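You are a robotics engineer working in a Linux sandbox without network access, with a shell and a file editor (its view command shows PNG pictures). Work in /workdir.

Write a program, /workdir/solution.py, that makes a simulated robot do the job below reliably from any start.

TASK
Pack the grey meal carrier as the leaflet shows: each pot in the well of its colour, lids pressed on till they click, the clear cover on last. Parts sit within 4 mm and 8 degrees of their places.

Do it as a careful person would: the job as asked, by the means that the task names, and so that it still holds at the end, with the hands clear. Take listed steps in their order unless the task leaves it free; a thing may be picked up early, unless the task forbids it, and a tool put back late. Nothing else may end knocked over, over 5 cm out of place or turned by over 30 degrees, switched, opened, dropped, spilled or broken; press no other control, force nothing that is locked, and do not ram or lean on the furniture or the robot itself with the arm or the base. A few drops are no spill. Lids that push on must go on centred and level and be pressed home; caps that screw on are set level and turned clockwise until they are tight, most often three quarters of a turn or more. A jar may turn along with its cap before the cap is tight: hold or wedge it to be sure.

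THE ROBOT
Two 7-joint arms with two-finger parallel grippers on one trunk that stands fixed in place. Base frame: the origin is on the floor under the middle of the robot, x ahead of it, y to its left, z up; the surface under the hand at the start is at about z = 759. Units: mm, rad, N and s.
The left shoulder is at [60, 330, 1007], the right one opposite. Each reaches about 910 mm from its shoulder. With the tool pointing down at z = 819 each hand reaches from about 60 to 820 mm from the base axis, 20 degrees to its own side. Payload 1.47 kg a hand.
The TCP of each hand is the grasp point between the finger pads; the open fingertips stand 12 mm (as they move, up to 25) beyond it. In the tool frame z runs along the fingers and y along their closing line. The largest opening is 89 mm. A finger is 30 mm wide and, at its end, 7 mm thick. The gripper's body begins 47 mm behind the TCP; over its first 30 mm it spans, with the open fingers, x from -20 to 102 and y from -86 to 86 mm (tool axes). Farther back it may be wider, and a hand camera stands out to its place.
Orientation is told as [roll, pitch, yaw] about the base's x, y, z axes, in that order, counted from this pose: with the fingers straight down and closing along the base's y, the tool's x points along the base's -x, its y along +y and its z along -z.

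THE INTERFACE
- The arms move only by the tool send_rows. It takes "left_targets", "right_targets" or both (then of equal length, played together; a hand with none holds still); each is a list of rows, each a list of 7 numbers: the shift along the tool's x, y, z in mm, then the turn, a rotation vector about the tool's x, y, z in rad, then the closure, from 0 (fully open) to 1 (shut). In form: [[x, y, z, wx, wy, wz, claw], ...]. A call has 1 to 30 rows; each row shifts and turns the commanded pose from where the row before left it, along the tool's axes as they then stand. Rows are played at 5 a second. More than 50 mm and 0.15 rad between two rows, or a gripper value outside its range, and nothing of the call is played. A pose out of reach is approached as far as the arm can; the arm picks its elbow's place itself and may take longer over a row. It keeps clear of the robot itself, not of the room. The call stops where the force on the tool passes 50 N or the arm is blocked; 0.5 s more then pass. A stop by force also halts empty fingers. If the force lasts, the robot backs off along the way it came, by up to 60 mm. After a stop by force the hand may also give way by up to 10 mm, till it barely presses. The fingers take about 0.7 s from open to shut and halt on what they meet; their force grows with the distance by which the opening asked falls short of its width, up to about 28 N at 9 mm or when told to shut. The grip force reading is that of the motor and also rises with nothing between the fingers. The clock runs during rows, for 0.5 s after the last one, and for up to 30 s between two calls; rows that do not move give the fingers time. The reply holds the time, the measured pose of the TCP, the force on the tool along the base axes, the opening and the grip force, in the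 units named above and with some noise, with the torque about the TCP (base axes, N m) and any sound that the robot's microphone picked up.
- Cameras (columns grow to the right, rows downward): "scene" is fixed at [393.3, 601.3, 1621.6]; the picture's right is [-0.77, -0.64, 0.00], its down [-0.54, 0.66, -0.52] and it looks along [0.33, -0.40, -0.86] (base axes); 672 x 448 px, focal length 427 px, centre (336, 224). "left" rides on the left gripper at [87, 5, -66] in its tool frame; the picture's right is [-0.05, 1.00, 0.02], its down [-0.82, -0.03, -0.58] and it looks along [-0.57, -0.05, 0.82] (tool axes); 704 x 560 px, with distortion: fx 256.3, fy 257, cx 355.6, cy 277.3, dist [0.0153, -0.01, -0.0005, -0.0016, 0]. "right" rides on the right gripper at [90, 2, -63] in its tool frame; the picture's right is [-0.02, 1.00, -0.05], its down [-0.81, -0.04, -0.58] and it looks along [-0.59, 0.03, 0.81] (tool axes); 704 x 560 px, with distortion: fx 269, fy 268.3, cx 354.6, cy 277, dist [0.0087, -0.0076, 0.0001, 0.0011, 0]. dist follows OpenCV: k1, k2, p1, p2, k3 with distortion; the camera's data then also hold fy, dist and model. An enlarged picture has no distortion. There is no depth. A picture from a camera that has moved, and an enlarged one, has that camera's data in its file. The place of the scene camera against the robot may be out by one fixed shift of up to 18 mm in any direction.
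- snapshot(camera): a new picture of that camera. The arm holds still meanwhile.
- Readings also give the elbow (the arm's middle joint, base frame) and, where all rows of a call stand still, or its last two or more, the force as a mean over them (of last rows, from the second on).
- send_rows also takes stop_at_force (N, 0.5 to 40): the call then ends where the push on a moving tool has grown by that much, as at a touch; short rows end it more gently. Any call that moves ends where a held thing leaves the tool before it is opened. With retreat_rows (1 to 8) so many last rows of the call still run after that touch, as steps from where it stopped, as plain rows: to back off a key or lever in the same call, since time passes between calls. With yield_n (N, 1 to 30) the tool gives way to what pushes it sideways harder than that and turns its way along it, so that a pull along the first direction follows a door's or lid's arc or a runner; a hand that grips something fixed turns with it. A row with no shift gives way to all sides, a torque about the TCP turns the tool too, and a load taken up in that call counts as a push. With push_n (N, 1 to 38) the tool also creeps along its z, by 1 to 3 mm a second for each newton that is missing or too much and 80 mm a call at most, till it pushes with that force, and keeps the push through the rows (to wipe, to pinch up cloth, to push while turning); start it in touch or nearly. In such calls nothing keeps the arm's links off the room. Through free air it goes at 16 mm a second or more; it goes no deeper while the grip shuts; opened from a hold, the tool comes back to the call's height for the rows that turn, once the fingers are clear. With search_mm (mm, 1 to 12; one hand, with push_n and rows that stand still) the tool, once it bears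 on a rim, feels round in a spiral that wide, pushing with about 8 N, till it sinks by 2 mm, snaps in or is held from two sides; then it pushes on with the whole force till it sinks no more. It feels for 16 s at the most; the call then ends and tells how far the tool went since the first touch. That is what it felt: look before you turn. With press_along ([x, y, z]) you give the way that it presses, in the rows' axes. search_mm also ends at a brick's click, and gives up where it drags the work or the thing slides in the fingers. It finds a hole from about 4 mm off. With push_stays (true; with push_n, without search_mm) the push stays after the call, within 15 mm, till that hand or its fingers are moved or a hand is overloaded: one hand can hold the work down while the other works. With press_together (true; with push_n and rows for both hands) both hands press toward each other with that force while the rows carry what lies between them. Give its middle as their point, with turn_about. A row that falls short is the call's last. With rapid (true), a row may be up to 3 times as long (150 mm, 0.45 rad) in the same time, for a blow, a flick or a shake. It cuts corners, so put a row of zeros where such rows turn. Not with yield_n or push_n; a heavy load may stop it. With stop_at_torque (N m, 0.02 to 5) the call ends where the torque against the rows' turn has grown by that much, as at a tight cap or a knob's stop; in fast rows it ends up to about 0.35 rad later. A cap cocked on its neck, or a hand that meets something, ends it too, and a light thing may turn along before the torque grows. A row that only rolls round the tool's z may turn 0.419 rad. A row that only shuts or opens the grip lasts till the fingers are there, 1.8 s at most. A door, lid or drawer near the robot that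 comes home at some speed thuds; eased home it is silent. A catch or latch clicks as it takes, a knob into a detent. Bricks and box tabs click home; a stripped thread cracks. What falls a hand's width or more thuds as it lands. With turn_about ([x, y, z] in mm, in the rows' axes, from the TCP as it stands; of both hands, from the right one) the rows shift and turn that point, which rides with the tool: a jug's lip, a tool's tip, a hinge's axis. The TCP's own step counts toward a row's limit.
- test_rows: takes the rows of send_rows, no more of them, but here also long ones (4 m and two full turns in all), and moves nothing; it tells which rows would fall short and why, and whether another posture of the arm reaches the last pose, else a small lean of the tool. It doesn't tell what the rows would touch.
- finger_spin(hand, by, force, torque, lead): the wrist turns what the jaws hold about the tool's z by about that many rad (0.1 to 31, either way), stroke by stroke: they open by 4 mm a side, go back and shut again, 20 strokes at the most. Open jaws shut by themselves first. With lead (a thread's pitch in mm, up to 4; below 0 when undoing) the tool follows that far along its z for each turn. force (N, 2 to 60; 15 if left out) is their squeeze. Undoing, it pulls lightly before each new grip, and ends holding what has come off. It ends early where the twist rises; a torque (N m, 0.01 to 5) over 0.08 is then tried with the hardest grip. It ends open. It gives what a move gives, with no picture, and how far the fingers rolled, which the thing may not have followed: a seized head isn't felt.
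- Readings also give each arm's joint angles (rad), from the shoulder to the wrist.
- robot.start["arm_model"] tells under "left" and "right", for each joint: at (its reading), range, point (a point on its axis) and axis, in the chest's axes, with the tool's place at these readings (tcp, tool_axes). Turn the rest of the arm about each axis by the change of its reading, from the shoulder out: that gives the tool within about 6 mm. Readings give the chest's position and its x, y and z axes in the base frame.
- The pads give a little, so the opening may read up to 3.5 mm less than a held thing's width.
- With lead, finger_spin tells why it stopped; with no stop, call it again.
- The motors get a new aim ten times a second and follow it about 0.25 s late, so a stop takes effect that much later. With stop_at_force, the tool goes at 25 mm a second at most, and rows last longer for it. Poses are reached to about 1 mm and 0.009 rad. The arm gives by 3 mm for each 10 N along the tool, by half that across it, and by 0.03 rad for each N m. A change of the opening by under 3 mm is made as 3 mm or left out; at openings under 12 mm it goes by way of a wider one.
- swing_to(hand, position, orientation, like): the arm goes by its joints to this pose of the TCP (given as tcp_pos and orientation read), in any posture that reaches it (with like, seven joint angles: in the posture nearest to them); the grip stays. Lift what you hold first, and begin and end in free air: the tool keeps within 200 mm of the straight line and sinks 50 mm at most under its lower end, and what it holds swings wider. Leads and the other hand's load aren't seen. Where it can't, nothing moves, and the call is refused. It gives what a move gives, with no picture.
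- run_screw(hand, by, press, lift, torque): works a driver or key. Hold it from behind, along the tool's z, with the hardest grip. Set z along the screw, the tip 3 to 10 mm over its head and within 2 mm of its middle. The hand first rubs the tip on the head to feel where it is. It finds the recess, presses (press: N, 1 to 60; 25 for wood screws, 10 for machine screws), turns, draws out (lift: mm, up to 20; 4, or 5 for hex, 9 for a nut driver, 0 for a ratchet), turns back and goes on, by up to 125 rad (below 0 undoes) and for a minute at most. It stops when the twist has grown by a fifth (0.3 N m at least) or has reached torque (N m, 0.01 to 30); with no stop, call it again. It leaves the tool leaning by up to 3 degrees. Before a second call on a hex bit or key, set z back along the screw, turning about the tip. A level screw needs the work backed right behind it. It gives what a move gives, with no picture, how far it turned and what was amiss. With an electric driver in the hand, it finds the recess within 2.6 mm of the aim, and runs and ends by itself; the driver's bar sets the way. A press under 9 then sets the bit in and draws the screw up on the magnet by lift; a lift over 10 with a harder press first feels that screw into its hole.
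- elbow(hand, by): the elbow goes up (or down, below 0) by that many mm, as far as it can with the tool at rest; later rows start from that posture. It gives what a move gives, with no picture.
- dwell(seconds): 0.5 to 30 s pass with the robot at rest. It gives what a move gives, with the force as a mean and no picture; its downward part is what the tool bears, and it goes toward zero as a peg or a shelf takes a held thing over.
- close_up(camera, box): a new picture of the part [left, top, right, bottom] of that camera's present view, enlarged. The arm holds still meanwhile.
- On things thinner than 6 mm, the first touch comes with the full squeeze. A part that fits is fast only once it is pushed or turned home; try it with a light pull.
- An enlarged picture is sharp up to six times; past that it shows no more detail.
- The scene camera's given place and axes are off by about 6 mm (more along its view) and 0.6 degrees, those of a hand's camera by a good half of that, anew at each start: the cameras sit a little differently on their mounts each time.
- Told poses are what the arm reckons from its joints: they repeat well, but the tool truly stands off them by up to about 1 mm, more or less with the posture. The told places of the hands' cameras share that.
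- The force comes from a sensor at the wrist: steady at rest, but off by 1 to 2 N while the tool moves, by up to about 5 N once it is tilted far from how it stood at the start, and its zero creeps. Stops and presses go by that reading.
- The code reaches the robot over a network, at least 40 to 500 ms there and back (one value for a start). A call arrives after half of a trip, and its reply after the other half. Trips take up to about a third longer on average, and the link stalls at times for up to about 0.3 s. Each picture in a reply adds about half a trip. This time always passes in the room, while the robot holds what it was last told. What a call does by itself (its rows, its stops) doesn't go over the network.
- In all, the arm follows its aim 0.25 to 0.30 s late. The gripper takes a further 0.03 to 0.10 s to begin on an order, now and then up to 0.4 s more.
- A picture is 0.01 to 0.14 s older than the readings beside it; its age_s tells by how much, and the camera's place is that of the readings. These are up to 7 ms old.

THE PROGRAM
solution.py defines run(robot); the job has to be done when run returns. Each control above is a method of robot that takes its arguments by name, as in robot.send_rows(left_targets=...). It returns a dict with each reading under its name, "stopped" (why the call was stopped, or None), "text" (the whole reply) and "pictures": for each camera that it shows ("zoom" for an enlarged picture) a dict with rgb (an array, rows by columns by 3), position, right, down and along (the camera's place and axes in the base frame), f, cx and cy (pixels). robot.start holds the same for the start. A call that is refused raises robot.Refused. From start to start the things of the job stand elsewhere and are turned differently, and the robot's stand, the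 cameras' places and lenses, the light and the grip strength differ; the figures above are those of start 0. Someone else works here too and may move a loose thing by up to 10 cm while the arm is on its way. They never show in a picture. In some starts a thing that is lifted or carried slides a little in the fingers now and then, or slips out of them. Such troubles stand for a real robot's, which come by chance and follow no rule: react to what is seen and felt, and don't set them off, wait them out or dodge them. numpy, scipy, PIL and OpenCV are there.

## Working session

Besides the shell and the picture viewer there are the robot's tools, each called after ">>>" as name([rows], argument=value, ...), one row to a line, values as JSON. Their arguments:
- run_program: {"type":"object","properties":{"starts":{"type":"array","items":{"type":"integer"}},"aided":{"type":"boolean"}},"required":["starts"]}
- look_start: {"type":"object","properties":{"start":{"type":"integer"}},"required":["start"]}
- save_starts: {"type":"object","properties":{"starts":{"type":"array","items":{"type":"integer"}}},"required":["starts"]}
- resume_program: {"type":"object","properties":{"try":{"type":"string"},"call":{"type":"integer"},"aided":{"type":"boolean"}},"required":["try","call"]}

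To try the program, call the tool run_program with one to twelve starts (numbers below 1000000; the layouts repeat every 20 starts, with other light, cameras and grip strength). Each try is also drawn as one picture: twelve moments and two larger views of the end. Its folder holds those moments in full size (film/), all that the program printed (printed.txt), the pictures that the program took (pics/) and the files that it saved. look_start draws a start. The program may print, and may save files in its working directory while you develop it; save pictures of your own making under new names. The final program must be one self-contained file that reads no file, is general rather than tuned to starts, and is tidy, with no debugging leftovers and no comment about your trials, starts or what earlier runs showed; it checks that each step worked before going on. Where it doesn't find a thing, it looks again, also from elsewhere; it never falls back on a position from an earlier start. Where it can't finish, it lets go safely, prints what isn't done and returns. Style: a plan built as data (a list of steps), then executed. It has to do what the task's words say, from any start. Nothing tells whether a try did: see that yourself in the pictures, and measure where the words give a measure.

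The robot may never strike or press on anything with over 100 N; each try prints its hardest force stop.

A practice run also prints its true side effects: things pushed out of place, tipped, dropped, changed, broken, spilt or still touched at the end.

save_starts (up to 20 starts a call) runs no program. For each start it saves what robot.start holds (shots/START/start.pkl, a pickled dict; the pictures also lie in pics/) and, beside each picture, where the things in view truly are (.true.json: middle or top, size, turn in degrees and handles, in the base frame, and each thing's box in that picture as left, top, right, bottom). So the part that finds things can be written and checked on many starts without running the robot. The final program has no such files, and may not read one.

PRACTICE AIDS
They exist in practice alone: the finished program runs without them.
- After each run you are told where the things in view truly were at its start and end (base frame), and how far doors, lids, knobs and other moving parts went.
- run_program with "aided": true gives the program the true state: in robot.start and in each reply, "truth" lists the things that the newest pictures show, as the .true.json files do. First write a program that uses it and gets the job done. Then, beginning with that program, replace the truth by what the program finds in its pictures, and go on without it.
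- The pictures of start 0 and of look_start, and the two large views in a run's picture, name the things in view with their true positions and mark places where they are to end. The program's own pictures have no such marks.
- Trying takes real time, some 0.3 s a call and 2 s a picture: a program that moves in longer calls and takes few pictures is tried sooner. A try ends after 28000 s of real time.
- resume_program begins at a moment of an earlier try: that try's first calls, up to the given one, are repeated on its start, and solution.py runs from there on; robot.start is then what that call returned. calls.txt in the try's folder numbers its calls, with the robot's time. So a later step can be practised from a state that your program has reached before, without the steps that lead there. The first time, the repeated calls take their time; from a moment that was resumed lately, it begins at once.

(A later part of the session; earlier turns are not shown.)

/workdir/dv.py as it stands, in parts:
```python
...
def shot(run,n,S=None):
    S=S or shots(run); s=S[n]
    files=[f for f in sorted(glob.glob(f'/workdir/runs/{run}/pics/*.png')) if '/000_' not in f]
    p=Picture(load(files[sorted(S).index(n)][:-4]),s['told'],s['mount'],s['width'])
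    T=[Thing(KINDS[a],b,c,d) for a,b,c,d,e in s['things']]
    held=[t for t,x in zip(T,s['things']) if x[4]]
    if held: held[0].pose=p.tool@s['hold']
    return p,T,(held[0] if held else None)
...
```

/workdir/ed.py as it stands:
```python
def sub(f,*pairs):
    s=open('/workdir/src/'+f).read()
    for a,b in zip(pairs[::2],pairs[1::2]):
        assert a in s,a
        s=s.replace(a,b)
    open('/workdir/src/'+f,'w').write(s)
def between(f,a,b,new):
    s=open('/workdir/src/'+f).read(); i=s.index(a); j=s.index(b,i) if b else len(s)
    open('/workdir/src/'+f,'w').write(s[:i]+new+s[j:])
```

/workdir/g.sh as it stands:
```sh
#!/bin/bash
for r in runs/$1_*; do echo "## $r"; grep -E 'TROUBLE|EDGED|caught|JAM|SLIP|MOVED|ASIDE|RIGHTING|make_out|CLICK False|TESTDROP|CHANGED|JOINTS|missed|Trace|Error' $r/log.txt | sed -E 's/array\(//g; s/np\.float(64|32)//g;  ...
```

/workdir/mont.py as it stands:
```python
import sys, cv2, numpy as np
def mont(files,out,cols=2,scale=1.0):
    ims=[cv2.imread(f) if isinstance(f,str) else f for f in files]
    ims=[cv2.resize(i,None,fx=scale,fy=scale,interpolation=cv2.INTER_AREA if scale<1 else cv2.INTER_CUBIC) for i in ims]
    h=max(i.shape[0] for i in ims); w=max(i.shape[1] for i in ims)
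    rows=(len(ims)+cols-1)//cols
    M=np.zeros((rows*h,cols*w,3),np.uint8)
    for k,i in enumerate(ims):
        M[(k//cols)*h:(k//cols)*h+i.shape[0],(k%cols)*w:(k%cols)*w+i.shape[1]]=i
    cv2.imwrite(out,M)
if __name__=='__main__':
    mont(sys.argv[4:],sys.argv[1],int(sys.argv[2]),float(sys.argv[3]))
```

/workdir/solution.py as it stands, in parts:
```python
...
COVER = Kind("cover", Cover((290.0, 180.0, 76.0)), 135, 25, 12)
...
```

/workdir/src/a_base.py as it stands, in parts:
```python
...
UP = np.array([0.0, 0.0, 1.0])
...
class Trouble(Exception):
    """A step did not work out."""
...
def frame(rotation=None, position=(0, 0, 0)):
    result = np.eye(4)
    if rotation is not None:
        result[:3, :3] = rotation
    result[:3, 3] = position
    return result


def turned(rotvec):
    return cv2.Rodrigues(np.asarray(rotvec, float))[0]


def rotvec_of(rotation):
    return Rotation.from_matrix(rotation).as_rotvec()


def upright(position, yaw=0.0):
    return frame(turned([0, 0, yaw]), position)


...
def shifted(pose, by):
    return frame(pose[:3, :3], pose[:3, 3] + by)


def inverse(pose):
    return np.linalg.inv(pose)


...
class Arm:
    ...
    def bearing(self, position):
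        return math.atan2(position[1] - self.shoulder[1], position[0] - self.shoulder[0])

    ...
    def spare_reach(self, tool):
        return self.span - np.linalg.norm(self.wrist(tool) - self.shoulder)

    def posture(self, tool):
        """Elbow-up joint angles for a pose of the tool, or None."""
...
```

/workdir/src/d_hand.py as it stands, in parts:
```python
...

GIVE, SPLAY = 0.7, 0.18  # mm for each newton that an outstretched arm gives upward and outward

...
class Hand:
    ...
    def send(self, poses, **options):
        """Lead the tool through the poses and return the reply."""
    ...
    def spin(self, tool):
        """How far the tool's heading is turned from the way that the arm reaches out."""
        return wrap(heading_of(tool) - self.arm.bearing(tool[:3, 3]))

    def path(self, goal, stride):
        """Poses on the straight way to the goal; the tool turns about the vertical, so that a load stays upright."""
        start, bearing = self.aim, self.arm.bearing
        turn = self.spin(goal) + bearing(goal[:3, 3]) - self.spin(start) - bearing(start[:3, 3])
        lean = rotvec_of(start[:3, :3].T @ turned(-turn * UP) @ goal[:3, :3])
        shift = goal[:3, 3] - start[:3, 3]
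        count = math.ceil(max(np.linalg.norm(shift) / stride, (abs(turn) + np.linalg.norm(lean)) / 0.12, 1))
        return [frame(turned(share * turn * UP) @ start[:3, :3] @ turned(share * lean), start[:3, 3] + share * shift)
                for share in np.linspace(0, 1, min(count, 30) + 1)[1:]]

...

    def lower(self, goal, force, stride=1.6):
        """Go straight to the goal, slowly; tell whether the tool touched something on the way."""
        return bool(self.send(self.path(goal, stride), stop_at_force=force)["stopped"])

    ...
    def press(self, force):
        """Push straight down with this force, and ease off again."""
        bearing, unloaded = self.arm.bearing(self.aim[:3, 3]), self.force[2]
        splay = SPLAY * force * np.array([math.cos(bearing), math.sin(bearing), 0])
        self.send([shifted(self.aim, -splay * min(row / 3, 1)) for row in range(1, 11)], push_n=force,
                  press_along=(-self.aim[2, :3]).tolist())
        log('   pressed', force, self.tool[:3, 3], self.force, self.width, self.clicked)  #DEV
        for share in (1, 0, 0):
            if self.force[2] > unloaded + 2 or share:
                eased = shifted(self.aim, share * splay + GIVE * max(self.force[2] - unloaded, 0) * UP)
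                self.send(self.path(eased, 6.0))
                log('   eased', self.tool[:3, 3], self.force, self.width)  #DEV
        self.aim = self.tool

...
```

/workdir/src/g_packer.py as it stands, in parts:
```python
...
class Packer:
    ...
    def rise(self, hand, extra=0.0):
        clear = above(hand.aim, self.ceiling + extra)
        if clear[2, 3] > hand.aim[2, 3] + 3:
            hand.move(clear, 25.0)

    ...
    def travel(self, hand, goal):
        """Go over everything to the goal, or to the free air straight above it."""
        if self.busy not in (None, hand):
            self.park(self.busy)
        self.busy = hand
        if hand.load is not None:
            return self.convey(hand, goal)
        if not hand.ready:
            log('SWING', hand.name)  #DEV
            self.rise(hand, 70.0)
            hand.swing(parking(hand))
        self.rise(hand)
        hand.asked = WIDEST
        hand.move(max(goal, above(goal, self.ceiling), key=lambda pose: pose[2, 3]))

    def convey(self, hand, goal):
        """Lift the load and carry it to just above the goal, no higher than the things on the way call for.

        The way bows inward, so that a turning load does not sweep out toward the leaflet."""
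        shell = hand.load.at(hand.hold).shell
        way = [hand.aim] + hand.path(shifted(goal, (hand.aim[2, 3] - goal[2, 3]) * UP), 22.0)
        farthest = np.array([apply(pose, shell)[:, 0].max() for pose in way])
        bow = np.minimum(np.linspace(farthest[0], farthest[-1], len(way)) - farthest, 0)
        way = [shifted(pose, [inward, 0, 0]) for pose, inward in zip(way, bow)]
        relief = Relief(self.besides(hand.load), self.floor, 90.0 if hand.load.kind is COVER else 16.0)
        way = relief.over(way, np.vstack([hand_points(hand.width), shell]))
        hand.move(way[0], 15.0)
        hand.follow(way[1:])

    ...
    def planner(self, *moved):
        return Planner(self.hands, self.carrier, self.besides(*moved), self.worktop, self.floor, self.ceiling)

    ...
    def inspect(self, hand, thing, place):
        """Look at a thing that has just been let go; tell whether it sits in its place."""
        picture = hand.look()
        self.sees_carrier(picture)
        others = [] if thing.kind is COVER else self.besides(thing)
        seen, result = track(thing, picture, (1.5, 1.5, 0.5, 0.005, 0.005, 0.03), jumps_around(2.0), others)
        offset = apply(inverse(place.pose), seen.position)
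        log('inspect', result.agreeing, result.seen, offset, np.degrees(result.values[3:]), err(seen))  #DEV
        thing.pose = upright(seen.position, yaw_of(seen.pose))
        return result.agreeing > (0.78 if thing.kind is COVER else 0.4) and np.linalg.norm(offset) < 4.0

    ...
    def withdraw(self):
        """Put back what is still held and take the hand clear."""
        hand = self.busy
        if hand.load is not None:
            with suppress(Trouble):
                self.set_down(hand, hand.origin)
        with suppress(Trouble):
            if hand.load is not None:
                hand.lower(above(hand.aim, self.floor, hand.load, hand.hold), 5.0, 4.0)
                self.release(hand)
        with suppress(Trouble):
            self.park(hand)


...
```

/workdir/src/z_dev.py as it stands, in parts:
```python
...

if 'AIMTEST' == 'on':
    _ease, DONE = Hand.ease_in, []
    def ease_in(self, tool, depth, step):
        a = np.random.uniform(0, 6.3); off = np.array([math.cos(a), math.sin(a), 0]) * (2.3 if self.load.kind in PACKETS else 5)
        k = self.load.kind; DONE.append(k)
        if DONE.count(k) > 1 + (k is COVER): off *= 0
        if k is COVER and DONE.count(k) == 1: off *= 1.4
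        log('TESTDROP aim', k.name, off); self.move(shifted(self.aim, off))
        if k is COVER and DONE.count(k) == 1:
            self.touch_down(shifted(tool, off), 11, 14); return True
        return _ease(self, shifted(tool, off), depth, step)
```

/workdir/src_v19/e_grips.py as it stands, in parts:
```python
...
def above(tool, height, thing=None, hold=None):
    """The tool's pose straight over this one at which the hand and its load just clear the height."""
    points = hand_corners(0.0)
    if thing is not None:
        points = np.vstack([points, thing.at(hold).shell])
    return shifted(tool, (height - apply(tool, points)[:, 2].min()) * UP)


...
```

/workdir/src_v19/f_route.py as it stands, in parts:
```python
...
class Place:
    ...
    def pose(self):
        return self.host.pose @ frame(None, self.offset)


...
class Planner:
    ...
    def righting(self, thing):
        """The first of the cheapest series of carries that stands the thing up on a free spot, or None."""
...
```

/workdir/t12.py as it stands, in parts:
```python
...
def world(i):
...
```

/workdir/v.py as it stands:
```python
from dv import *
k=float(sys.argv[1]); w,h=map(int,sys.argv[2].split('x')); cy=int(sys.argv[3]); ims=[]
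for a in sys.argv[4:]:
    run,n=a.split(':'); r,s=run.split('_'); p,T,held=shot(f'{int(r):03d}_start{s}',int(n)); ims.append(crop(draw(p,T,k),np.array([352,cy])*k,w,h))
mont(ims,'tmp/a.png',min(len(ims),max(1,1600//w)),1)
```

>>> run_program(starts=[44,51,52], aided=true)

```text
start 44: the program ran to its end; ended at 442 s after 223 calls; force stops 0; side effects: none; picture: runs/025_start44/film.png
truly, at the start (base frame, mm): meal carrier middle [686.0, 134.0, 777.0], turned -99.0 degrees; portion pot middle [684.0, -239.0, 786.0], turned -98.0 degrees; portion pot middle [518.0, 27.0, 786.0], turned -96.0 degrees; portion pot middle [865.0, -141.0, 786.0], turned -68.0 degrees; portion pot middle [524.0, 128.0, 786.0], turned -113.0 degrees; cold pack middle [572.0, 234.0, 789.0], turned -20.0 degrees; apple juice brick middle [716.0, -65.0, 791.0], turned -39.0 degrees; oatcake packet middle [792.0, -187.0, 784.0], turned -31.0 degrees; carrier cover middle [688.0, 428.0, 795.0], turned -12.0 degrees; portion lid middle [537.0, -99.0, 764.0], turned -107.0 degrees; portion lid middle [523.0, -207.0, 764.0], turned -108.0 degrees; portion lid middle [604.0, -52.0, 764.0], turned -121.0 degrees; portion lid middle [624.0, -171.0, 764.0], turned -107.0 degrees
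truly, at the end (base frame, mm): meal carrier middle [687.0, 134.0, 777.0], turned -99.0 degrees; portion pot middle [738.0, 221.0, 797.0], turned -106.0 degrees; portion pot middle [729.0, 144.0, 797.0], turned -134.0 degrees; portion pot middle [662.0, 233.0, 797.0], turned -47.0 degrees; portion pot middle [652.0, 156.0, 797.0], turned -137.0 degrees; cold pack middle [681.0, 89.0, 800.0], turned -99.0 degrees; apple juice brick middle [707.0, 30.0, 802.0], turned -99.0 degrees; oatcake packet middle [638.0, 40.0, 795.0], turned -98.0 degrees; carrier cover middle [688.0, 134.0, 825.0], turned -99.0 degrees; portion lid middle [652.0, 156.0, 823.0], turned -145.0 degrees; portion lid middle [729.0, 144.0, 823.0], turned -70.0 degrees; portion lid middle [738.0, 221.0, 823.0], turned -113.0 degrees; portion lid middle [662.0, 233.0, 823.0], turned -41.0 degrees

start 51: the program ran to its end; ended at 536 s after 256 calls; force stops 0; side effects: none; picture: runs/025_start51/film.png
truly, at the start (base frame, mm): meal carrier middle [716.0, 124.0, 787.0], turned -97.0 degrees; portion pot middle [911.0, -159.0, 796.0], turned -113.0 degrees; portion pot middle [724.0, -187.0, 796.0], turned -116.0 degrees; portion pot middle [708.0, -97.0, 796.0], turned -107.0 degrees; portion pot middle [806.0, -65.0, 796.0], turned -89.0 degrees; cold pack middle [587.0, 235.0, 798.0], turned -17.0 degrees; apple juice brick middle [581.0, 83.0, 800.0], turned -12.0 degrees; oatcake packet middle [527.0, 27.0, 794.0], turned 6.0 degrees; carrier cover middle [729.0, 415.0, 805.0], turned -10.0 degrees; portion lid middle [558.0, -85.0, 774.0], turned -105.0 degrees; portion lid middle [545.0, -235.0, 774.0], turned -138.0 degrees; portion lid middle [636.0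, -76.0, 774.0], turned -82.0 degrees; portion lid middle [620.0, -171.0, 774.0], turned -79.0 degrees
truly, at the end (base frame, mm): meal carrier middle [717.0, 123.0, 787.0], turned -97.0 degrees; portion pot middle [767.0, 211.0, 807.0], turned -150.0 degrees; portion pot middle [758.0, 135.0, 807.0], turned -132.0 degrees; portion pot middle [691.0, 222.0, 807.0], turned -83.0 degrees; portion pot middle [681.0, 145.0, 807.0], turned -36.0 degrees; cold pack middle [713.0, 80.0, 810.0], turned -98.0 degrees; apple juice brick middle [739.0, 21.0, 812.0], turned 83.0 degrees; oatcake packet middle [671.0, 29.0, 805.0], turned 83.0 degrees; carrier cover middle [717.0, 125.0, 834.0], turned -97.0 degrees; portion lid middle [758.0, 135.0, 832.0], turned -83.0 degrees; portion lid middle [691.0, 222.0, 832.0], turned -100.0 degrees; portion lid middle [767.0, 211.0, 832.0], turned -9.0 degrees; portion lid middle [681.0, 145.0, 832.0], turned -41.0 degrees

start 52: the program ran to its end; ended at 468 s after 267 calls; force stops 0; side effects: none; picture: runs/025_start52/film.png
truly, at the start (base frame, mm): meal carrier middle [714.0, 180.0, 786.0], turned -99.0 degrees; portion pot middle [870.0, -87.0, 795.0], turned -111.0 degrees; portion pot middle [720.0, -166.0, 795.0], turned -85.0 degrees; portion pot middle [716.0, -49.0, 795.0], turned -74.0 degrees; portion pot middle [824.0, -10.0, 795.0], turned -89.0 degrees; cold pack middle [555.0, 243.0, 798.0], turned 38.0 degrees; apple juice brick middle [519.0, 150.0, 800.0], turned 6.0 degrees; oatcake packet middle [533.0, 71.0, 793.0], turned -18.0 degrees; carrier cover middle [699.0, 474.0, 805.0], turned -4.0 degrees; portion lid middle [561.0, -42.0, 773.0], turned -82.0 degrees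; portion lid middle [555.0, -172.0, 773.0], turned -132.0 degrees; portion lid middle [622.0, -60.0, 773.0], turned -97.0 degrees; portion lid middle [637.0, -152.0, 773.0], turned -98.0 degrees
truly, at the end (base frame, mm): meal carrier middle [715.0, 180.0, 786.0], turned -99.0 degrees; portion pot middle [770.0, 268.0, 807.0], turned -35.0 degrees; portion pot middle [756.0, 191.0, 807.0], turned -125.0 degrees; portion pot middle [692.0, 280.0, 807.0], turned -54.0 degrees; portion pot middle [678.0, 204.0, 807.0], turned -68.0 degrees; cold pack middle [708.0, 135.0, 810.0], turned 81.0 degrees; apple juice brick middle [735.0, 73.0, 812.0], turned 81.0 degrees; oatcake packet middle [664.0, 85.0, 805.0], turned 81.0 degrees; carrier cover middle [716.0, 180.0, 835.0], turned -99.0 degrees; portion lid middle [756.0, 191.0, 833.0], turned -62.0 degrees; portion lid middle [692.0, 280.0, 833.0], turned -112.0 degrees; portion lid middle [678.0, 204.0, 833.0], turned -121.0 degrees; portion lid middle [770.0, 268.0, 833.0], turned -33.0 degrees
```

```bash
cd /workdir && ./g.sh 025 | grep -vE 'JOINTS|CHANGED'; echo '    Hand.ease_in = ease_in' >> src/z_dev.py; python - <<'E'
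from ed import *
sub('g_packer.py','''        return result.agreeing > (0.78 if thing.kind is COVER else 0.4) and np.linalg.norm(offset) < 4.0''',
'''        agreeing, within = (0.78, 3.5) if thing.kind is COVER else (0.4, 4.5)
        return result.agreeing > agreeing and np.linalg.norm(offset) < within''')
E
./build.sh; sed -i "s/'AIMTEST'/'on'/" solution.py; tail -4 solution.py
```

```text
## runs/025_start44
## runs/025_start51
MOVED red pot 0.11 72.48 <0.3 -0.3 -0.6 t0>
TROUBLE the lid slipped
SLIP [636.1 -75.9 48.3] [637.1 -76.3]
#192 make_out lid [8.9 8.8 8.8] [624.9 -78.8 774.3] -0.23 1 <-1.1 1.2 0.3 t0>
## runs/025_start52
missed 52.41 44.10 0.20
TROUBLE the fingers missed the green pot
#124 make_out green pot [7.7 7.6 7.6] [548.5 305.6 794.6] -1.58 0 <0.5 -0.4 -0.4 t0>
#130 make_out green pot [8.0 8.0 7.9] [548.7 305.1 794.0] -2.38 1 <0.7 -0.9 -1.0 t0>
EDGED 25.63 [-1.7 0.2 25.6] [0.2 0.2 0.6]
EDGED -0.06 [2.0 -0.4 -0.1] [0.0 0.6 1.3]
1940 solution.py
        if k is COVER and DONE.count(k) == 1:
            self.touch_down(shifted(tool, off), 11, 14); return True
        return _ease(self, shifted(tool, off), depth, step)
    Hand.ease_in = ease_in
```

>>> run_program(starts=[53,54,55], aided=true)

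```text
start 53: the program ran to its end; ended at 414 s after 122 calls; force stops 0; side effects: none; picture: runs/026_start53/film.png
truly, at the start (base frame, mm): meal carrier middle [732.0, 134.0, 786.0], turned -98.0 degrees; portion pot middle [809.0, -91.0, 795.0], turned -85.0 degrees; portion pot middle [932.0, -210.0, 795.0], turned -107.0 degrees; portion pot middle [688.0, -209.0, 795.0], turned -112.0 degrees; portion pot middle [551.0, 15.0, 795.0], turned -91.0 degrees; cold pack middle [603.0, 220.0, 798.0], turned -7.0 degrees; apple juice brick middle [593.0, 94.0, 799.0], turned -16.0 degrees; oatcake packet middle [747.0, -60.0, 793.0], turned -119.0 degrees; carrier cover middle [715.0, 410.0, 804.0], turned 9.0 degrees; portion lid middle [588.0, -96.0, 773.0], turned -74.0 degrees; portion lid middle [554.0, -184.0, 773.0], turned -98.0 degrees; portion lid middle [668.0, -118.0, 773.0], turned -59.0 degrees; portion lid middle [633.0, -166.0, 773.0], turned -97.0 degrees
truly, at the end (base frame, mm): meal carrier middle [736.0, 133.0, 786.0], turned -99.0 degrees; portion pot middle [809.0, -91.0, 795.0], turned -85.0 degrees; portion pot middle [932.0, -210.0, 795.0], turned -107.0 degrees; portion pot middle [688.0, -209.0, 795.0], turned -112.0 degrees; portion pot middle [551.0, 15.0, 795.0], turned -91.0 degrees; cold pack middle [628.0, 214.0, 779.0], turned -12.0 degrees; apple juice brick middle [593.0, 94.0, 799.0], turned -16.0 degrees; oatcake packet middle [747.0, -60.0, 793.0], turned -119.0 degrees; carrier cover middle [715.0, 410.0, 804.0], turned 9.0 degrees; portion lid middle [588.0, -96.0, 773.0], turned -74.0 degrees; portion lid middle [554.0, -184.0, 773.0], turned -98.0 degrees; portion lid middle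 [668.0, -118.0, 773.0], turned -59.0 degrees; portion lid middle [633.0, -166.0, 773.0], turned -97.0 degrees
Stopped because no hand can get at the cold pack. Not done: cold pack into the carrier; blue pot into its well; yellow pot into its well; green pot into its well; red pot into its well; lid onto the blue pot; lid onto the yellow pot; lid onto the green pot; lid onto the red pot; juice into the carrier; oatcakes into the carrier; cover onto the carrier.

start 54: the program ran to its end; ended at 819 s after 428 calls; force stops 0; side effects: none; picture: runs/026_start54/film.png
truly, at the start (base frame, mm): meal carrier middle [715.0, 90.0, 779.0], turned -80.0 degrees; portion pot middle [822.0, -72.0, 787.0], turned -116.0 degrees; portion pot middle [742.0, -292.0, 787.0], turned -135.0 degrees; portion pot middle [539.0, -17.0, 787.0], turned -112.0 degrees; portion pot middle [853.0, -172.0, 787.0], turned -117.0 degrees; cold pack middle [572.0, 197.0, 790.0], turned 5.0 degrees; apple juice brick middle [552.0, 57.0, 792.0], turned -7.0 degrees; oatcake packet middle [661.0, -270.0, 785.0], turned -90.0 degrees; carrier cover middle [710.0, 384.0, 796.0], turned -22.0 degrees; portion lid middle [575.0, -96.0, 766.0], turned -89.0 degrees; portion lid middle [553.0, -227.0, 766.0], turned -92.0 degrees; portion lid middle [634.0, -117.0, 766.0], turned -105.0 degrees; portion lid middle [718.0, -212.0, 766.0], turned -106.0 degrees
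truly, at the end (base frame, mm): meal carrier middle [716.0, 93.0, 779.0], turned -79.0 degrees; portion pot middle [735.0, 189.0, 798.0], turned -119.0 degrees; portion pot middle [749.0, 116.0, 798.0], turned -79.0 degrees; portion pot middle [662.0, 175.0, 798.0], turned -71.0 degrees; portion pot middle [675.0, 102.0, 798.0], turned -47.0 degrees; cold pack middle [725.0, 50.0, 801.0], turned 101.0 degrees; apple juice brick middle [768.0, 5.0, 803.0], turned -78.0 degrees; oatcake packet middle [702.0, -7.0, 796.0], turned -78.0 degrees; carrier cover middle [716.0, 94.0, 824.0], turned -79.0 degrees; portion lid middle [749.0, 116.0, 823.0], turned -106.0 degrees; portion lid middle [662.0, 175.0, 823.0], turned -66.0 degrees; portion lid middle [735.0, 189.0, 823.0], turned -91.0 degrees; portion lid middle [675.0, 102.0, 823.0], turned -65.0 degrees

start 55: the program ran to its end; ended at 638 s after 335 calls; force stops 0; side effects: none; picture: runs/026_start55/film.png
truly, at the start (base frame, mm): meal carrier middle [709.0, 152.0, 779.0], turned -94.0 degrees; portion pot middle [815.0, -230.0, 788.0], turned -145.0 degrees; portion pot middle [871.0, -109.0, 788.0], turned -90.0 degrees; portion pot middle [751.0, -127.0, 788.0], turned -137.0 degrees; portion pot middle [720.0, -207.0, 788.0], turned -68.0 degrees; cold pack middle [578.0, 233.0, 791.0], turned 20.0 degrees; apple juice brick middle [543.0, 156.0, 793.0], turned 33.0 degrees; oatcake packet middle [540.0, 40.0, 786.0], turned -21.0 degrees; carrier cover middle [691.0, 448.0, 798.0], turned -12.0 degrees; portion lid middle [581.0, -104.0, 766.0], turned -88.0 degrees; portion lid middle [583.0, -180.0, 766.0], turned -63.0 degrees; portion lid middle [647.0, -89.0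, 766.0], turned -107.0 degrees; portion lid middle [645.0, -185.0, 766.0], turned -108.0 degrees
truly, at the end (base frame, mm): meal carrier middle [702.0, 154.0, 779.0], turned -93.0 degrees; portion pot middle [746.0, 247.0, 799.0], turned -87.0 degrees; portion pot middle [742.0, 170.0, 799.0], turned -93.0 degrees; portion pot middle [668.0, 250.0, 799.0], turned -142.0 degrees; portion pot middle [663.0, 173.0, 799.0], turned -26.0 degrees; cold pack middle [701.0, 109.0, 802.0], turned 87.0 degrees; apple juice brick middle [731.0, 52.0, 804.0], turned 87.0 degrees; oatcake packet middle [663.0, 55.0, 798.0], turned -93.0 degrees; carrier cover middle [700.0, 152.0, 826.0], turned -93.0 degrees; portion lid middle [663.0, 173.0, 825.0], turned -180.0 degrees; portion lid middle [668.0, 250.0, 825.0], turned -81.0 degrees; portion lid middle [742.0, 170.0, 825.0], turned -125.0 degrees; portion lid middle [746.0, 247.0, 825.0], turned -79.0 degrees
```

```bash
cd /workdir && ./g.sh 026 | grep -E '##|aim|EDGED|JAM|TROUBLE' | sed -E 's/EDGED ([-0-9.]+).*/h\1/; s/TESTDROP aim / /' | tr '\n' ' ' | sed -E 's/  /\n/g'; echo; grep -A90 '===== cold' runs/026_start53/log.txt | grep -v 'touch.]$' | cut -c1-150 | head -50
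```

```text
## runs/026_start53 TROUBLE the cold pack slipped TROUBLE the right hand did not get through it fell short TROUBLE the right hand did not get through it fell short TROUBLE the right hand did not get through it fell short TROUBLE no hand can get at the cold pack TROUBLE no hand can get at the cold pack ## runs/026_start54
cold pack [-2.1 -1.0 0.0] h22.79 h1.89
yellow pot [-3.2 3.9 0.0]
red pot [2.2 -4.5 0.0] h24.22 h24.02 h-0.07
green pot [-3.7 3.3 0.0] h23.80 h23.81 h23.89 h22.70 h23.60 h24.03 h22.81 h23.10 JAM
green pot [-0.0 0.0 0.0] h-4.51
blue pot [-4.2 2.8 0.0]
juice [0.8 2.2 0.0] h24.52 h24.83 h24.33 h24.42 h24.53 h24.42 h0.23 TROUBLE the fingers missed the oatcakes
oatcakes [-0.7 2.2 0.0] h24.64 h25.04 h24.74 h24.73 h24.53 h24.53 h24.43 h24.44 JAM
oatcakes [-0.0 -0.0 0.0] TROUBLE the right hand did not get through it fell short
cover [-6.3 -3.1 0.0] TROUBLE the cover does not sit in its place
cover [4.5 2.2 0.0] h7.85 h6.25 h7.77 h5.66 h6.35 h7.60 h5.02 h10.68 JAM
cover [-0.0 0.0 0.0] ## runs/026_start55
cold pack [1.8 -1.5 0.0] h25.48 h25.58 h0.37
blue pot [0.0 5.0 0.0] h21.50 h23.90 h-0.98
yellow pot [-4.9 0.9 0.0] h0.32
green pot [0.2 -5.0 0.0] h24.98 h-0.01
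red pot [-4.1 2.8 0.0]
juice [-2.3 0.2 0.0] h25.41 h25.42 h25.00 h25.31 h25.12 h25.20 h25.11 h25.41 JAM
juice [-0.0 0.0 0.0]
oatcakes [0.5 -2.2 0.0]
cover [-1.1 6.9 0.0] TROUBLE the cover does not sit in its place
cover [-4.7 -1.8 0.0] h4.79 h-0.83 
===== cold pack into the carrier
route cold pack [('left', 5, 11)] [array([726.,  91.])]
#23 review cold pack 1.00 63.45 [-0.1 0.0 0.1] <0.6 -0.1 -0.7 y-0.2 t0>
#27 grip 20.50 19.80 0.98 44.93 [0.1 -0.4 0.1] <-0.3 -0.5 -0.6 y-0.1 t0>
   #29 send_rows 72.40 ['stopped in row 5 (left hand): the held thing left the tool; the commanded pose is now the measured one']
TROUBLE the cold pack slipped from the fingers
SLIP [643.4 177.5 48.6] [603.6 219.9]
#32 #34 #36 title (1.0, 71.0) (-1.0, 33.0)
make_out cold pack [9.7 9.7 9.7] [641.2 207.6 795.7] 0.39 48 <0.2 -1.4 -0.3 y-0.1 t47>
route cold pack [] []
RIGHTING ('right', np.float64(57.82475073352313), np.float32(203.82996), array([ 0.38,  0.67, -0.64]), array([-0.87,  0.  , -0.5 ]), array([0., 1., 0.
   #44 send_rows 132.00 ['right hand out of reach, approached as far as the arm can: row 10 (row 10: the arm is stretched; short by 7.0 mm and 0.07 ra
TROUBLE the right hand did not get through (it fell short)
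#47 hold 0.84 60.36 CHANGED [-0.2 -1.0 -0.7] 0.71 <-0.9 -0.3 1.3 y5.9 t48> <-1.0 -1.1 0.6 y5.1 t48>
down -0.16 [-0.4 0.8 0.8]
SWING right
#57 carrier 1.00 511.55 [1.8 -0.2 0.0] -0.50 <0.0 -0.4 -0.2 y0.4 t0>
#59 #61 #63 title (1.0, 51.0) (-1.0, 21.0)
make_out cold pack [9.9 9.9 9.9] [638.2 211.5 795.2] 0.80 52 <0.2 -0.5 0.2 y0.1 t51>
route cold pack [] []
RIGHTING ('right', np.float64(57.82475073352313), np.float32(178.27695), array([ 0.47,  0.62, -0.63]), array([-0.79,  0.  , -0.61]), array([0., 1., 0.
   #71 send_rows 218.80 ['right hand out of reach, approached as far as the arm can: row 11 (row 11: the arm is stretched; short by 14.0 mm and 0.122 
TROUBLE the right hand did not get through (it fell short)
#74 hold 0.73 59.46  [-0.3 -0.0 -0.3] 0.62 <0.4 -0.4 0.8 y0.1 t52> <0.2 -0.2 0.5 y-0.7 t52>
down -0.00 [-0.2 -0.1 0.2]
#82 carrier 1.00 511.85 [0.4 -0.2 -0.0] -0.10 <0.4 -0.5 -0.2 y0.3 t0>
#84 #86 #88 title (1.0, 61.0) (-1.0, 25.0)
make_out cold pack [10.0 10.0 10.0] [634.6 211.5 793.2] 1.03 58 <-0.4 -0.5 1.2 y-0.0 t58>
route cold pack [] []
RIGHTING ('right', np.float64(57.82475073352313), np.float32(159.45172), array([ 0.42,  0.52, -0.74]), array([-0.87,  0.  , -0.5 ]), array([0., 1., 0.
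   #96 send_rows 304.00 ['right hand out of reach, approached as far as the arm can: row 10 (row 10: the arm is stretched; short by 12.0 mm and 0.122 
TROUBLE the right hand did not get through (it fell short)
#99 hold 1.00 56.91  [0.1 0.6 -0.1] -0.27 <-1.0 -0.5 0.9 y0.2 t58> <-0.9 0.1 0.8 y0.6 t58>
down -0.10 [-0.2 0.0 0.3]
#107 carrier 1.00 511.69 [1.7 -0.1 -0.1] -0.40 <0.2 0.4 -0.3 y-0.1 t0>
#109 #111 #113 title (-0.0, 36.0) (0.0, 76.0)
make_out cold pack [9.5 9.5 9.5] [628.8 213.9 779.2] 0.88 90 <0.8 -0.1 0.2 y-1.7 t90>
route cold pack [] []
RIGHTING None
TROUBLE no hand can get at the cold pack
#115 carrier 1.00 511.62 [-0.2 -0.6 0.1] 0.02 <-0.1 -0.2 -0.2 y-0.1 t0>
#117 #119 #121 title (-0.0, 36.0) (0.0, 76.0)
make_out cold pack [9.5 9.5 9.5] [628.8 213.7 779.4] 0.85 90 <0.8 -0.3 0.4 y-14.9 t90>
route cold pack [] []
RIGHTING None
TROUBLE no hand can get at the cold pack
JOINTS [1.3 0.9 1.8 2.8 0.9 1.4 1.8] [2.2 1.3 2.8 2.4 1.9 1.6 0.7]
real 521.57 cpu 241.97
```

```bash
cd /workdir && export OMP_NUM_THREADS=1; grep -m1 '#44 send' runs/026_start53/log.txt | cut -c1-900; grep -B7 -A2 'fell short' runs/026_start54/log.txt | cut -c1-420; python v.py 1 704x560 280 26_53:34 26_53:119; cat t21.py
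```

```text
   #44 send_rows 132.00 ['right hand out of reach, approached as far as the arm can: row 10 (row 10: the arm is stretched; short by 7.0 mm and 0.07 rad)']
seat 0.37 [0.1 0.7 0.4] [0.2 0.5 0.6]
#323 carrier 0.90 75.58 [0.0 0.2 0.1] -0.03 <0.8 0.8 -0.1 y-0.2 t0>
inspect 0.97 48.98 [-0.1 0.3 -0.1] [0.0 0.0 0.0] <0.1 -0.6 0.5 y-0.2 t0>
===== cover onto the carrier
route cover [('left', 10, 8)] [array([712.,  93.])]
SWING right
   #324 send_rows 617.40 ['right hand out of reach, approached as far as the arm can: row 3 (row 3: joint 1 at its end (1 is at the shoulder); short by 12.0 mm and 0.0 rad)']
TROUBLE the right hand did not get through (it fell short)
SWING right
   #325 send_rows 618.30 ['right hand out of reach, approached as far as the arm can: row 1 (row 1: joint 1 at its end (1 is at the shoulder); short by 6.0 mm and 0.0 rad)']
from t12 import *
P=world(8)
for kind,rot,pos in ((COLD_PACK,[0,.8,0],[535,324,8]),(COLD_PACK,[0,1.5708,0],[490,324,11]),(JUICE,[0,1.5708,0],[760,-160,18]),(OATCAKES,[0,-1.5708,0],[760,-160,14]),(POTS[0],[0,1.5708,0],[600,-160,25]),(LID,rotvec_of(turned([0,0,1.57])@turned([0,-.6,0])),[640,106,17]),(COVER,[0,.2,0],[620,450,30]),(JUICE,[3.1416,0,0],[600,-160,64])):
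    t=[t for t in P.things if t.kind is kind][0]; t.home=old=t.pose; t.pose=frame(turned(rot),np.array(pos)+P.floor*UP)
    for k in range(5):
        t0=time.time(); c=P.planner(t).righting(t); print(kind.name,k,c and (c.hand.name,round(c.width),round(c.cost),(t.pose@c.grip)[2,:3].round(2),(c.goal@c.grip)[2,:3].round(2),c.goal[2,:3].round(),c.goal[:2,3].round()),'%.1fs'%(time.time()-t0),flush=True)
        if not c: break
        t.pose=c.goal
        if t.is_upright: break
    t.pose=old
```

View /workdir/tmp/a.png

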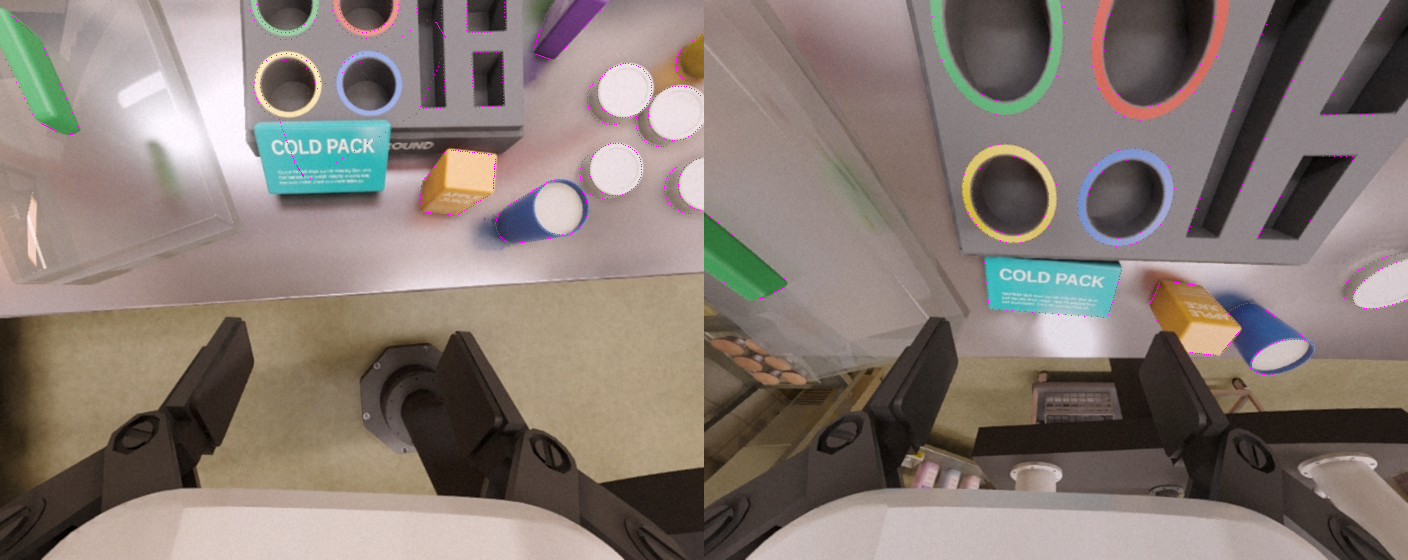

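```bash
cd /workdir && export OMP_NUM_THREADS=1; cat t12.py | head -40; cat > t30.py <<'E'
from t12 import *
from dv import shot
P=world(13)
def scene(n):
    p,T,_=shot('026_start53',n); P.things=T; P.carrier=T[0]; t=T[1]; t.home=upright([603.6,219.9,P.floor],math.radians(-7)); return t
if __name__=='__main__':
  t=scene(57); t0=time.time(); c=P.planner(t).righting(t); print(time.time()-t0,c.hand.name,c.cost,c.goal[:3,3]); h=c.hand
  h.aim=t.pose@c.grip; h.load=t; h.hold=inverse(c.grip); h.width=58
  h.move=lambda *a:None
  def follow(way):
    for w in way: print(w[:3,3],w[:3,2],'spare %.0f spin %.1f'%(h.arm.spare_reach(w),h.spin(w)),h.arm.posture(w))
  h.follow=follow; P.convey(h,c.goal@c.grip)
E
python t30.py
```

```text
from dv import *
from dev0 import truth, start
KN={'meal carrier':CARRIER,'cold pack':COLD_PACK,'apple juice brick':JUICE,'oatcake packet':OATCAKES,'portion lid':LID,'carrier cover':COVER}
def world(i):
    tr=truth(i); s=[t for t in tr if t['name']=='meal carrier'][0]['size'][0]/290; T=[]; k=0
    for t in tr:
        if t['name']=='leaflet': continue
        if t['name']=='portion pot': kind=POTS[(3,2,1,0)[k]]; k+=1
        else: kind=KN[t['name']]
        T.append(Thing(kind,upright([*t['centre'][:2],t['foot_top_z'][0]],math.radians(t['yaw'])),s))
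    P=Packer(types.SimpleNamespace(start=start(i))); P.things=T; P.carrier=[t for t in T if t.kind is CARRIER][0]
    P.worktop=cv2.convexHull(np.float32([t.position[:2] for t in T])); P.wells=dict(zip(POTS[::-1],WELLS))
    return P
def one(i):
    P=world(i); txt=''; t0=time.time()
    for st in P.plan():
        t=st.thing; r=P.planner(t).route(t,st.place)
        if len(r)!=1 or r[0].cost>45: txt+=t.kind.name[:3]+':'+('+'.join('%s%d(%d)'%(c.hand.name[0],round(math.degrees(tilt_of(c.grip))),c.cost) for c in r) or 'NONE')+' '
        t.pose=st.place.pose; t.packed=True
    return '%d %s %.0fs'%(i,txt,time.time()-t0)
if __name__=='__main__':
    import multiprocessing as mp
    for l in mp.Pool(1).map(one,range(20)): print(l)
36.694228410720825 right 203.82996 [ 778.91 -130.    826.37]
[614.73 172.3  886.44] [ 0.67  0.3  -0.68] spare 126 spin 0.6 [ 1.08  0.74 -0.45  1.65 -0.5   0.04 -0.16]
[610.85 160.97 886.71] [ 0.68  0.2  -0.71] spare 123 spin 0.5 [ 1.08  0.71 -0.42  1.62 -0.62  0.21  0.01]
[608.34 149.63 888.32] [ 0.67  0.09 -0.74] spare 116 spin 0.5 [ 1.05  0.68 -0.34  1.58 -0.67  0.4   0.09]
[607.33 138.3  891.26] [ 0.64 -0.02 -0.77] spare 104 spin 0.4 [ 1.01  0.68 -0.27  1.52 -0.65  0.58  0.12]
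[607.91 126.96 895.51] [ 0.6  -0.11 -0.79] spare 89 spin 0.3 [ 0.98  0.7  -0.22  1.43 -0.62  0.75  0.14]
[610.12 115.63 896.02] [ 0.54 -0.2  -0.82] spare 71 spin 0.3 [ 0.95  0.75 -0.18  1.32 -0.57  0.92  0.16]
[613.99 104.3  896.38] [ 0.47 -0.28 -0.84] spare 51 spin 0.2 [ 0.92  0.81 -0.15  1.18 -0.52  1.08  0.17]
[619.19  92.96 896.6 ] [ 0.39 -0.35 -0.85] spare 30 spin 0.1 [ 0.88  0.91 -0.13  0.99 -0.47  1.26  0.18]
[623.85  81.63 898.56] [ 0.3  -0.4  -0.87] spare 9 spin 0.0 [ 0.84  1.05 -0.11  0.71 -0.42  1.47  0.18]
[629.99  70.29 901.1 ] [ 0.21 -0.43 -0.88] spare -13 spin -0.0 None
[637.54  58.96 903.42] [ 0.11 -0.45 -0.89] spare -34 spin -0.1 None
[646.38  47.62 905.5 ] [ 0.01 -0.45 -0.89] spare -55 spin -0.2 None
[656.37  36.29 907.34] [-0.09 -0.44 -0.89] spare -75 spin -0.3 None
[667.34  24.95 908.93] [-0.19 -0.41 -0.89] spare -94 spin -0.3 None
[679.09  13.62 910.27] [-0.28 -0.36 -0.89] spare -112 spin -0.4 None
[689.25   2.28 911.35] [-0.36 -0.3  -0.88] spare -126 spin -0.5 None
[693.59  -9.05 917.35] [-0.43 -0.23 -0.87] spare -133 spin -0.6 None
[697.93 -20.39 918.64] [-0.49 -0.14 -0.86] spare -137 spin -0.7 None
[702.27 -31.72 926.23] [-0.53 -0.05 -0.84] spare -138 spin -0.8 None
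[706.61 -43.06 926.26] [-0.56  0.05 -0.82] spare -135 spin -0.9 None
[710.95 -54.39 926.26] [-0.58  0.15 -0.8 ] spare -129 spin -0.9 None
[715.29 -65.72 926.26] [-0.57  0.26 -0.78] spare -120 spin -1.0 None
[719.62 -77.06 926.02] [-0.55  0.36 -0.75] spare -108 spin -1.1 None
[723.96 -88.39 925.52] [-0.51  0.46 -0.72] spare -93 spin -1.2 None
[728.3  -99.73 924.75] [-0.46  0.56 -0.69] spare -76 spin -1.3 None
[ 732.64 -111.06  923.73] [-0.39  0.65 -0.66] spare -57 spin -1.4 None
[ 736.98 -122.4   922.44] [-0.31  0.72 -0.62] spare -36 spin -1.5 None
[ 741.32 -133.73  920.9 ] [-0.21  0.78 -0.58] spare -14 spin -1.6 None
[ 745.66 -145.07  904.62] [-0.11  0.83 -0.54] spare 10 spin -1.7 [-0.08  1.15  0.15  0.71  0.85  1.51  1.3 ]
[ 750.   -156.4   879.62] [ 0.    0.87 -0.5 ] spare 33 spin -1.8 [-0.12  1.04  0.17  1.    0.94  1.32  1.18]
```

```bash
cd /workdir && export OMP_NUM_THREADS=1; python - <<'E'
from ed import *
between('d_hand.py','    def path(self','    def lower(self','''    def path(self, start, goal, stride):
        """Poses on the straight way to the goal; the tool turns about the vertical, so that a load stays upright."""
        turn = self.spin(goal) + self.arm.bearing(goal[:3, 3]) - self.spin(start) - self.arm.bearing(start[:3, 3])
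        lean = rotvec_of(start[:3, :3].T @ turned(-turn * UP) @ goal[:3, :3])
        shift = goal[:3, 3] - start[:3, 3]
        count = math.ceil(max(np.linalg.norm(shift) / stride, (abs(turn) + np.linalg.norm(lean)) / 0.12, 1))
        return [frame(turned(share * turn * UP) @ start[:3, :3] @ turned(share * lean), start[:3, 3] + share * shift)
                for share in np.linspace(0, 1, min(count, MOST_ROWS) + 1)[1:]]

    def drawn_in(self, way, lift=0.0):
        """The way, drawn toward the shoulder wherever between its ends the arm would not reach this far above it."""
        def draw_in(pose):
            inward = turned(self.arm.bearing(pose[:3, 3]) * UP) @ [-4, 0, 0]
            shifts = (shifted(pose, steps * inward) for steps in range(80))
            return next((near for near in shifts if self.arm.spare_reach(shifted(near, lift * UP)) > 4), pose)

        return [way[0], *map(draw_in, way[1:-1]), way[-1]]

    def move(self, goal, stride=35.0):
        self.follow(self.path(self.aim, goal, stride))

    def follow(self, way):
        """Go through poses in free air."""
        poses = []
        for start, goal in zip([self.aim, *way], way):
            poses += self.path(start, goal, 45.0) if np.linalg.norm((goal - start)[:3, 3]) > 45 else [goal]
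        for first in range(0, len(poses), MOST_ROWS):
            part = poses[first:first + MOST_ROWS]
            reply = self.send(part)
            if reply["stopped"] or np.linalg.norm(self.tool[:3, 3] - part[-1][:3, 3]) > 8:
                raise Trouble(f"the {self.name} hand did not get through ({reply['stopped'] or 'it fell short'})")

''')
sub('d_hand.py','self.send(self.path(goal, stride), stop','self.send(self.path(self.aim, goal, stride), stop',
'self.path(eased, 6.0)','self.path(self.aim, eased, 6.0)',
'GIVE, SPLAY =','MOST_ROWS = 30\nGIVE, SPLAY =')
sub('g_packer.py','''            self.rise(hand, 70.0)
''','''            with suppress(Trouble):
                self.rise(hand, 80.0)
            self.rise(hand, 55.0)
''',
'''        hand.move(max(goal, above(goal, self.ceiling), key=lambda pose: pose[2, 3]))
''','''        goal = max(goal, above(goal, self.ceiling), key=lambda pose: pose[2, 3])
        hand.follow(hand.drawn_in([hand.aim] + hand.path(hand.aim, goal, 35.0))[1:])
''',
'hand.path(shifted(goal,','hand.path(hand.aim, shifted(goal,',
'''        way = [shifted(pose, [inward, 0, 0]) for pose, inward in zip(way, bow)]
''','''        way = hand.drawn_in([above(shifted(pose, [inward, 0, 0]), self.ceiling, hand.load, hand.hold)
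                             for pose, inward in zip(way, bow)])
''')
sub('d_hand.py','def drawn_in(self, way, lift=0.0):','def drawn_in(self, way):',
'would not reach this far above it.','would not reach it.','spare_reach(shifted(near, lift * UP))','spare_reach(near)')
E
grep -n '\.path(' src/*.py | cut -c1-150; python t30.py | awk 'NR%4==1' | cut -c1-80; ./build.sh
```

```text
src/d_hand.py:100:        self.follow(self.path(self.aim, goal, stride))
src/d_hand.py:106:            poses += self.path(start, goal, 45.0) if np.linalg.norm((goal - start)[:3, 3]) > 45 else [goal]
src/d_hand.py:115:        return bool(self.send(self.path(self.aim, goal, stride), stop_at_force=force)["stopped"])
src/d_hand.py:145:                self.send(self.path(self.aim, eased, 6.0))
src/g_packer.py:106:        hand.follow(hand.drawn_in([hand.aim] + hand.path(hand.aim, goal, 35.0))[1:])
src/g_packer.py:113:        way = [hand.aim] + hand.path(hand.aim, shifted(goal, (hand.aim[2, 3] - goal[2, 3]) * UP), 22.0)
35.672001123428345 right 203.82996 [ 778.91 -130.    826.37]
[607.33 138.3  891.26] [ 0.64 -0.02 -0.77] spare 104 spin 0.4 [ 1.01  0.68 -0.27
[619.19  92.96 896.6 ] [ 0.39 -0.35 -0.85] spare 30 spin 0.1 [ 0.88  0.91 -0.13 
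[585.84   8.65 903.42] [ 0.01 -0.45 -0.89] spare 15 spin -0.2 [ 0.74  0.94 -0.06
[561.9  -64.94 885.25] [-0.36 -0.3  -0.88] spare 20 spin -0.5 [ 0.53  0.91 -0.02
[ 567.67 -104.7   886.95] [-0.56  0.05 -0.82] spare 21 spin -0.9 [0.31 0.92 0.01
[ 622.47 -125.32  886.21] [-0.51  0.46 -0.72] spare 16 spin -1.2 [0.09 1.01 0.05
[ 718.26 -140.38  882.45] [-0.21  0.78 -0.58] spare 11 spin -1.6 [-0.06  1.15  0
1958 solution.py
```

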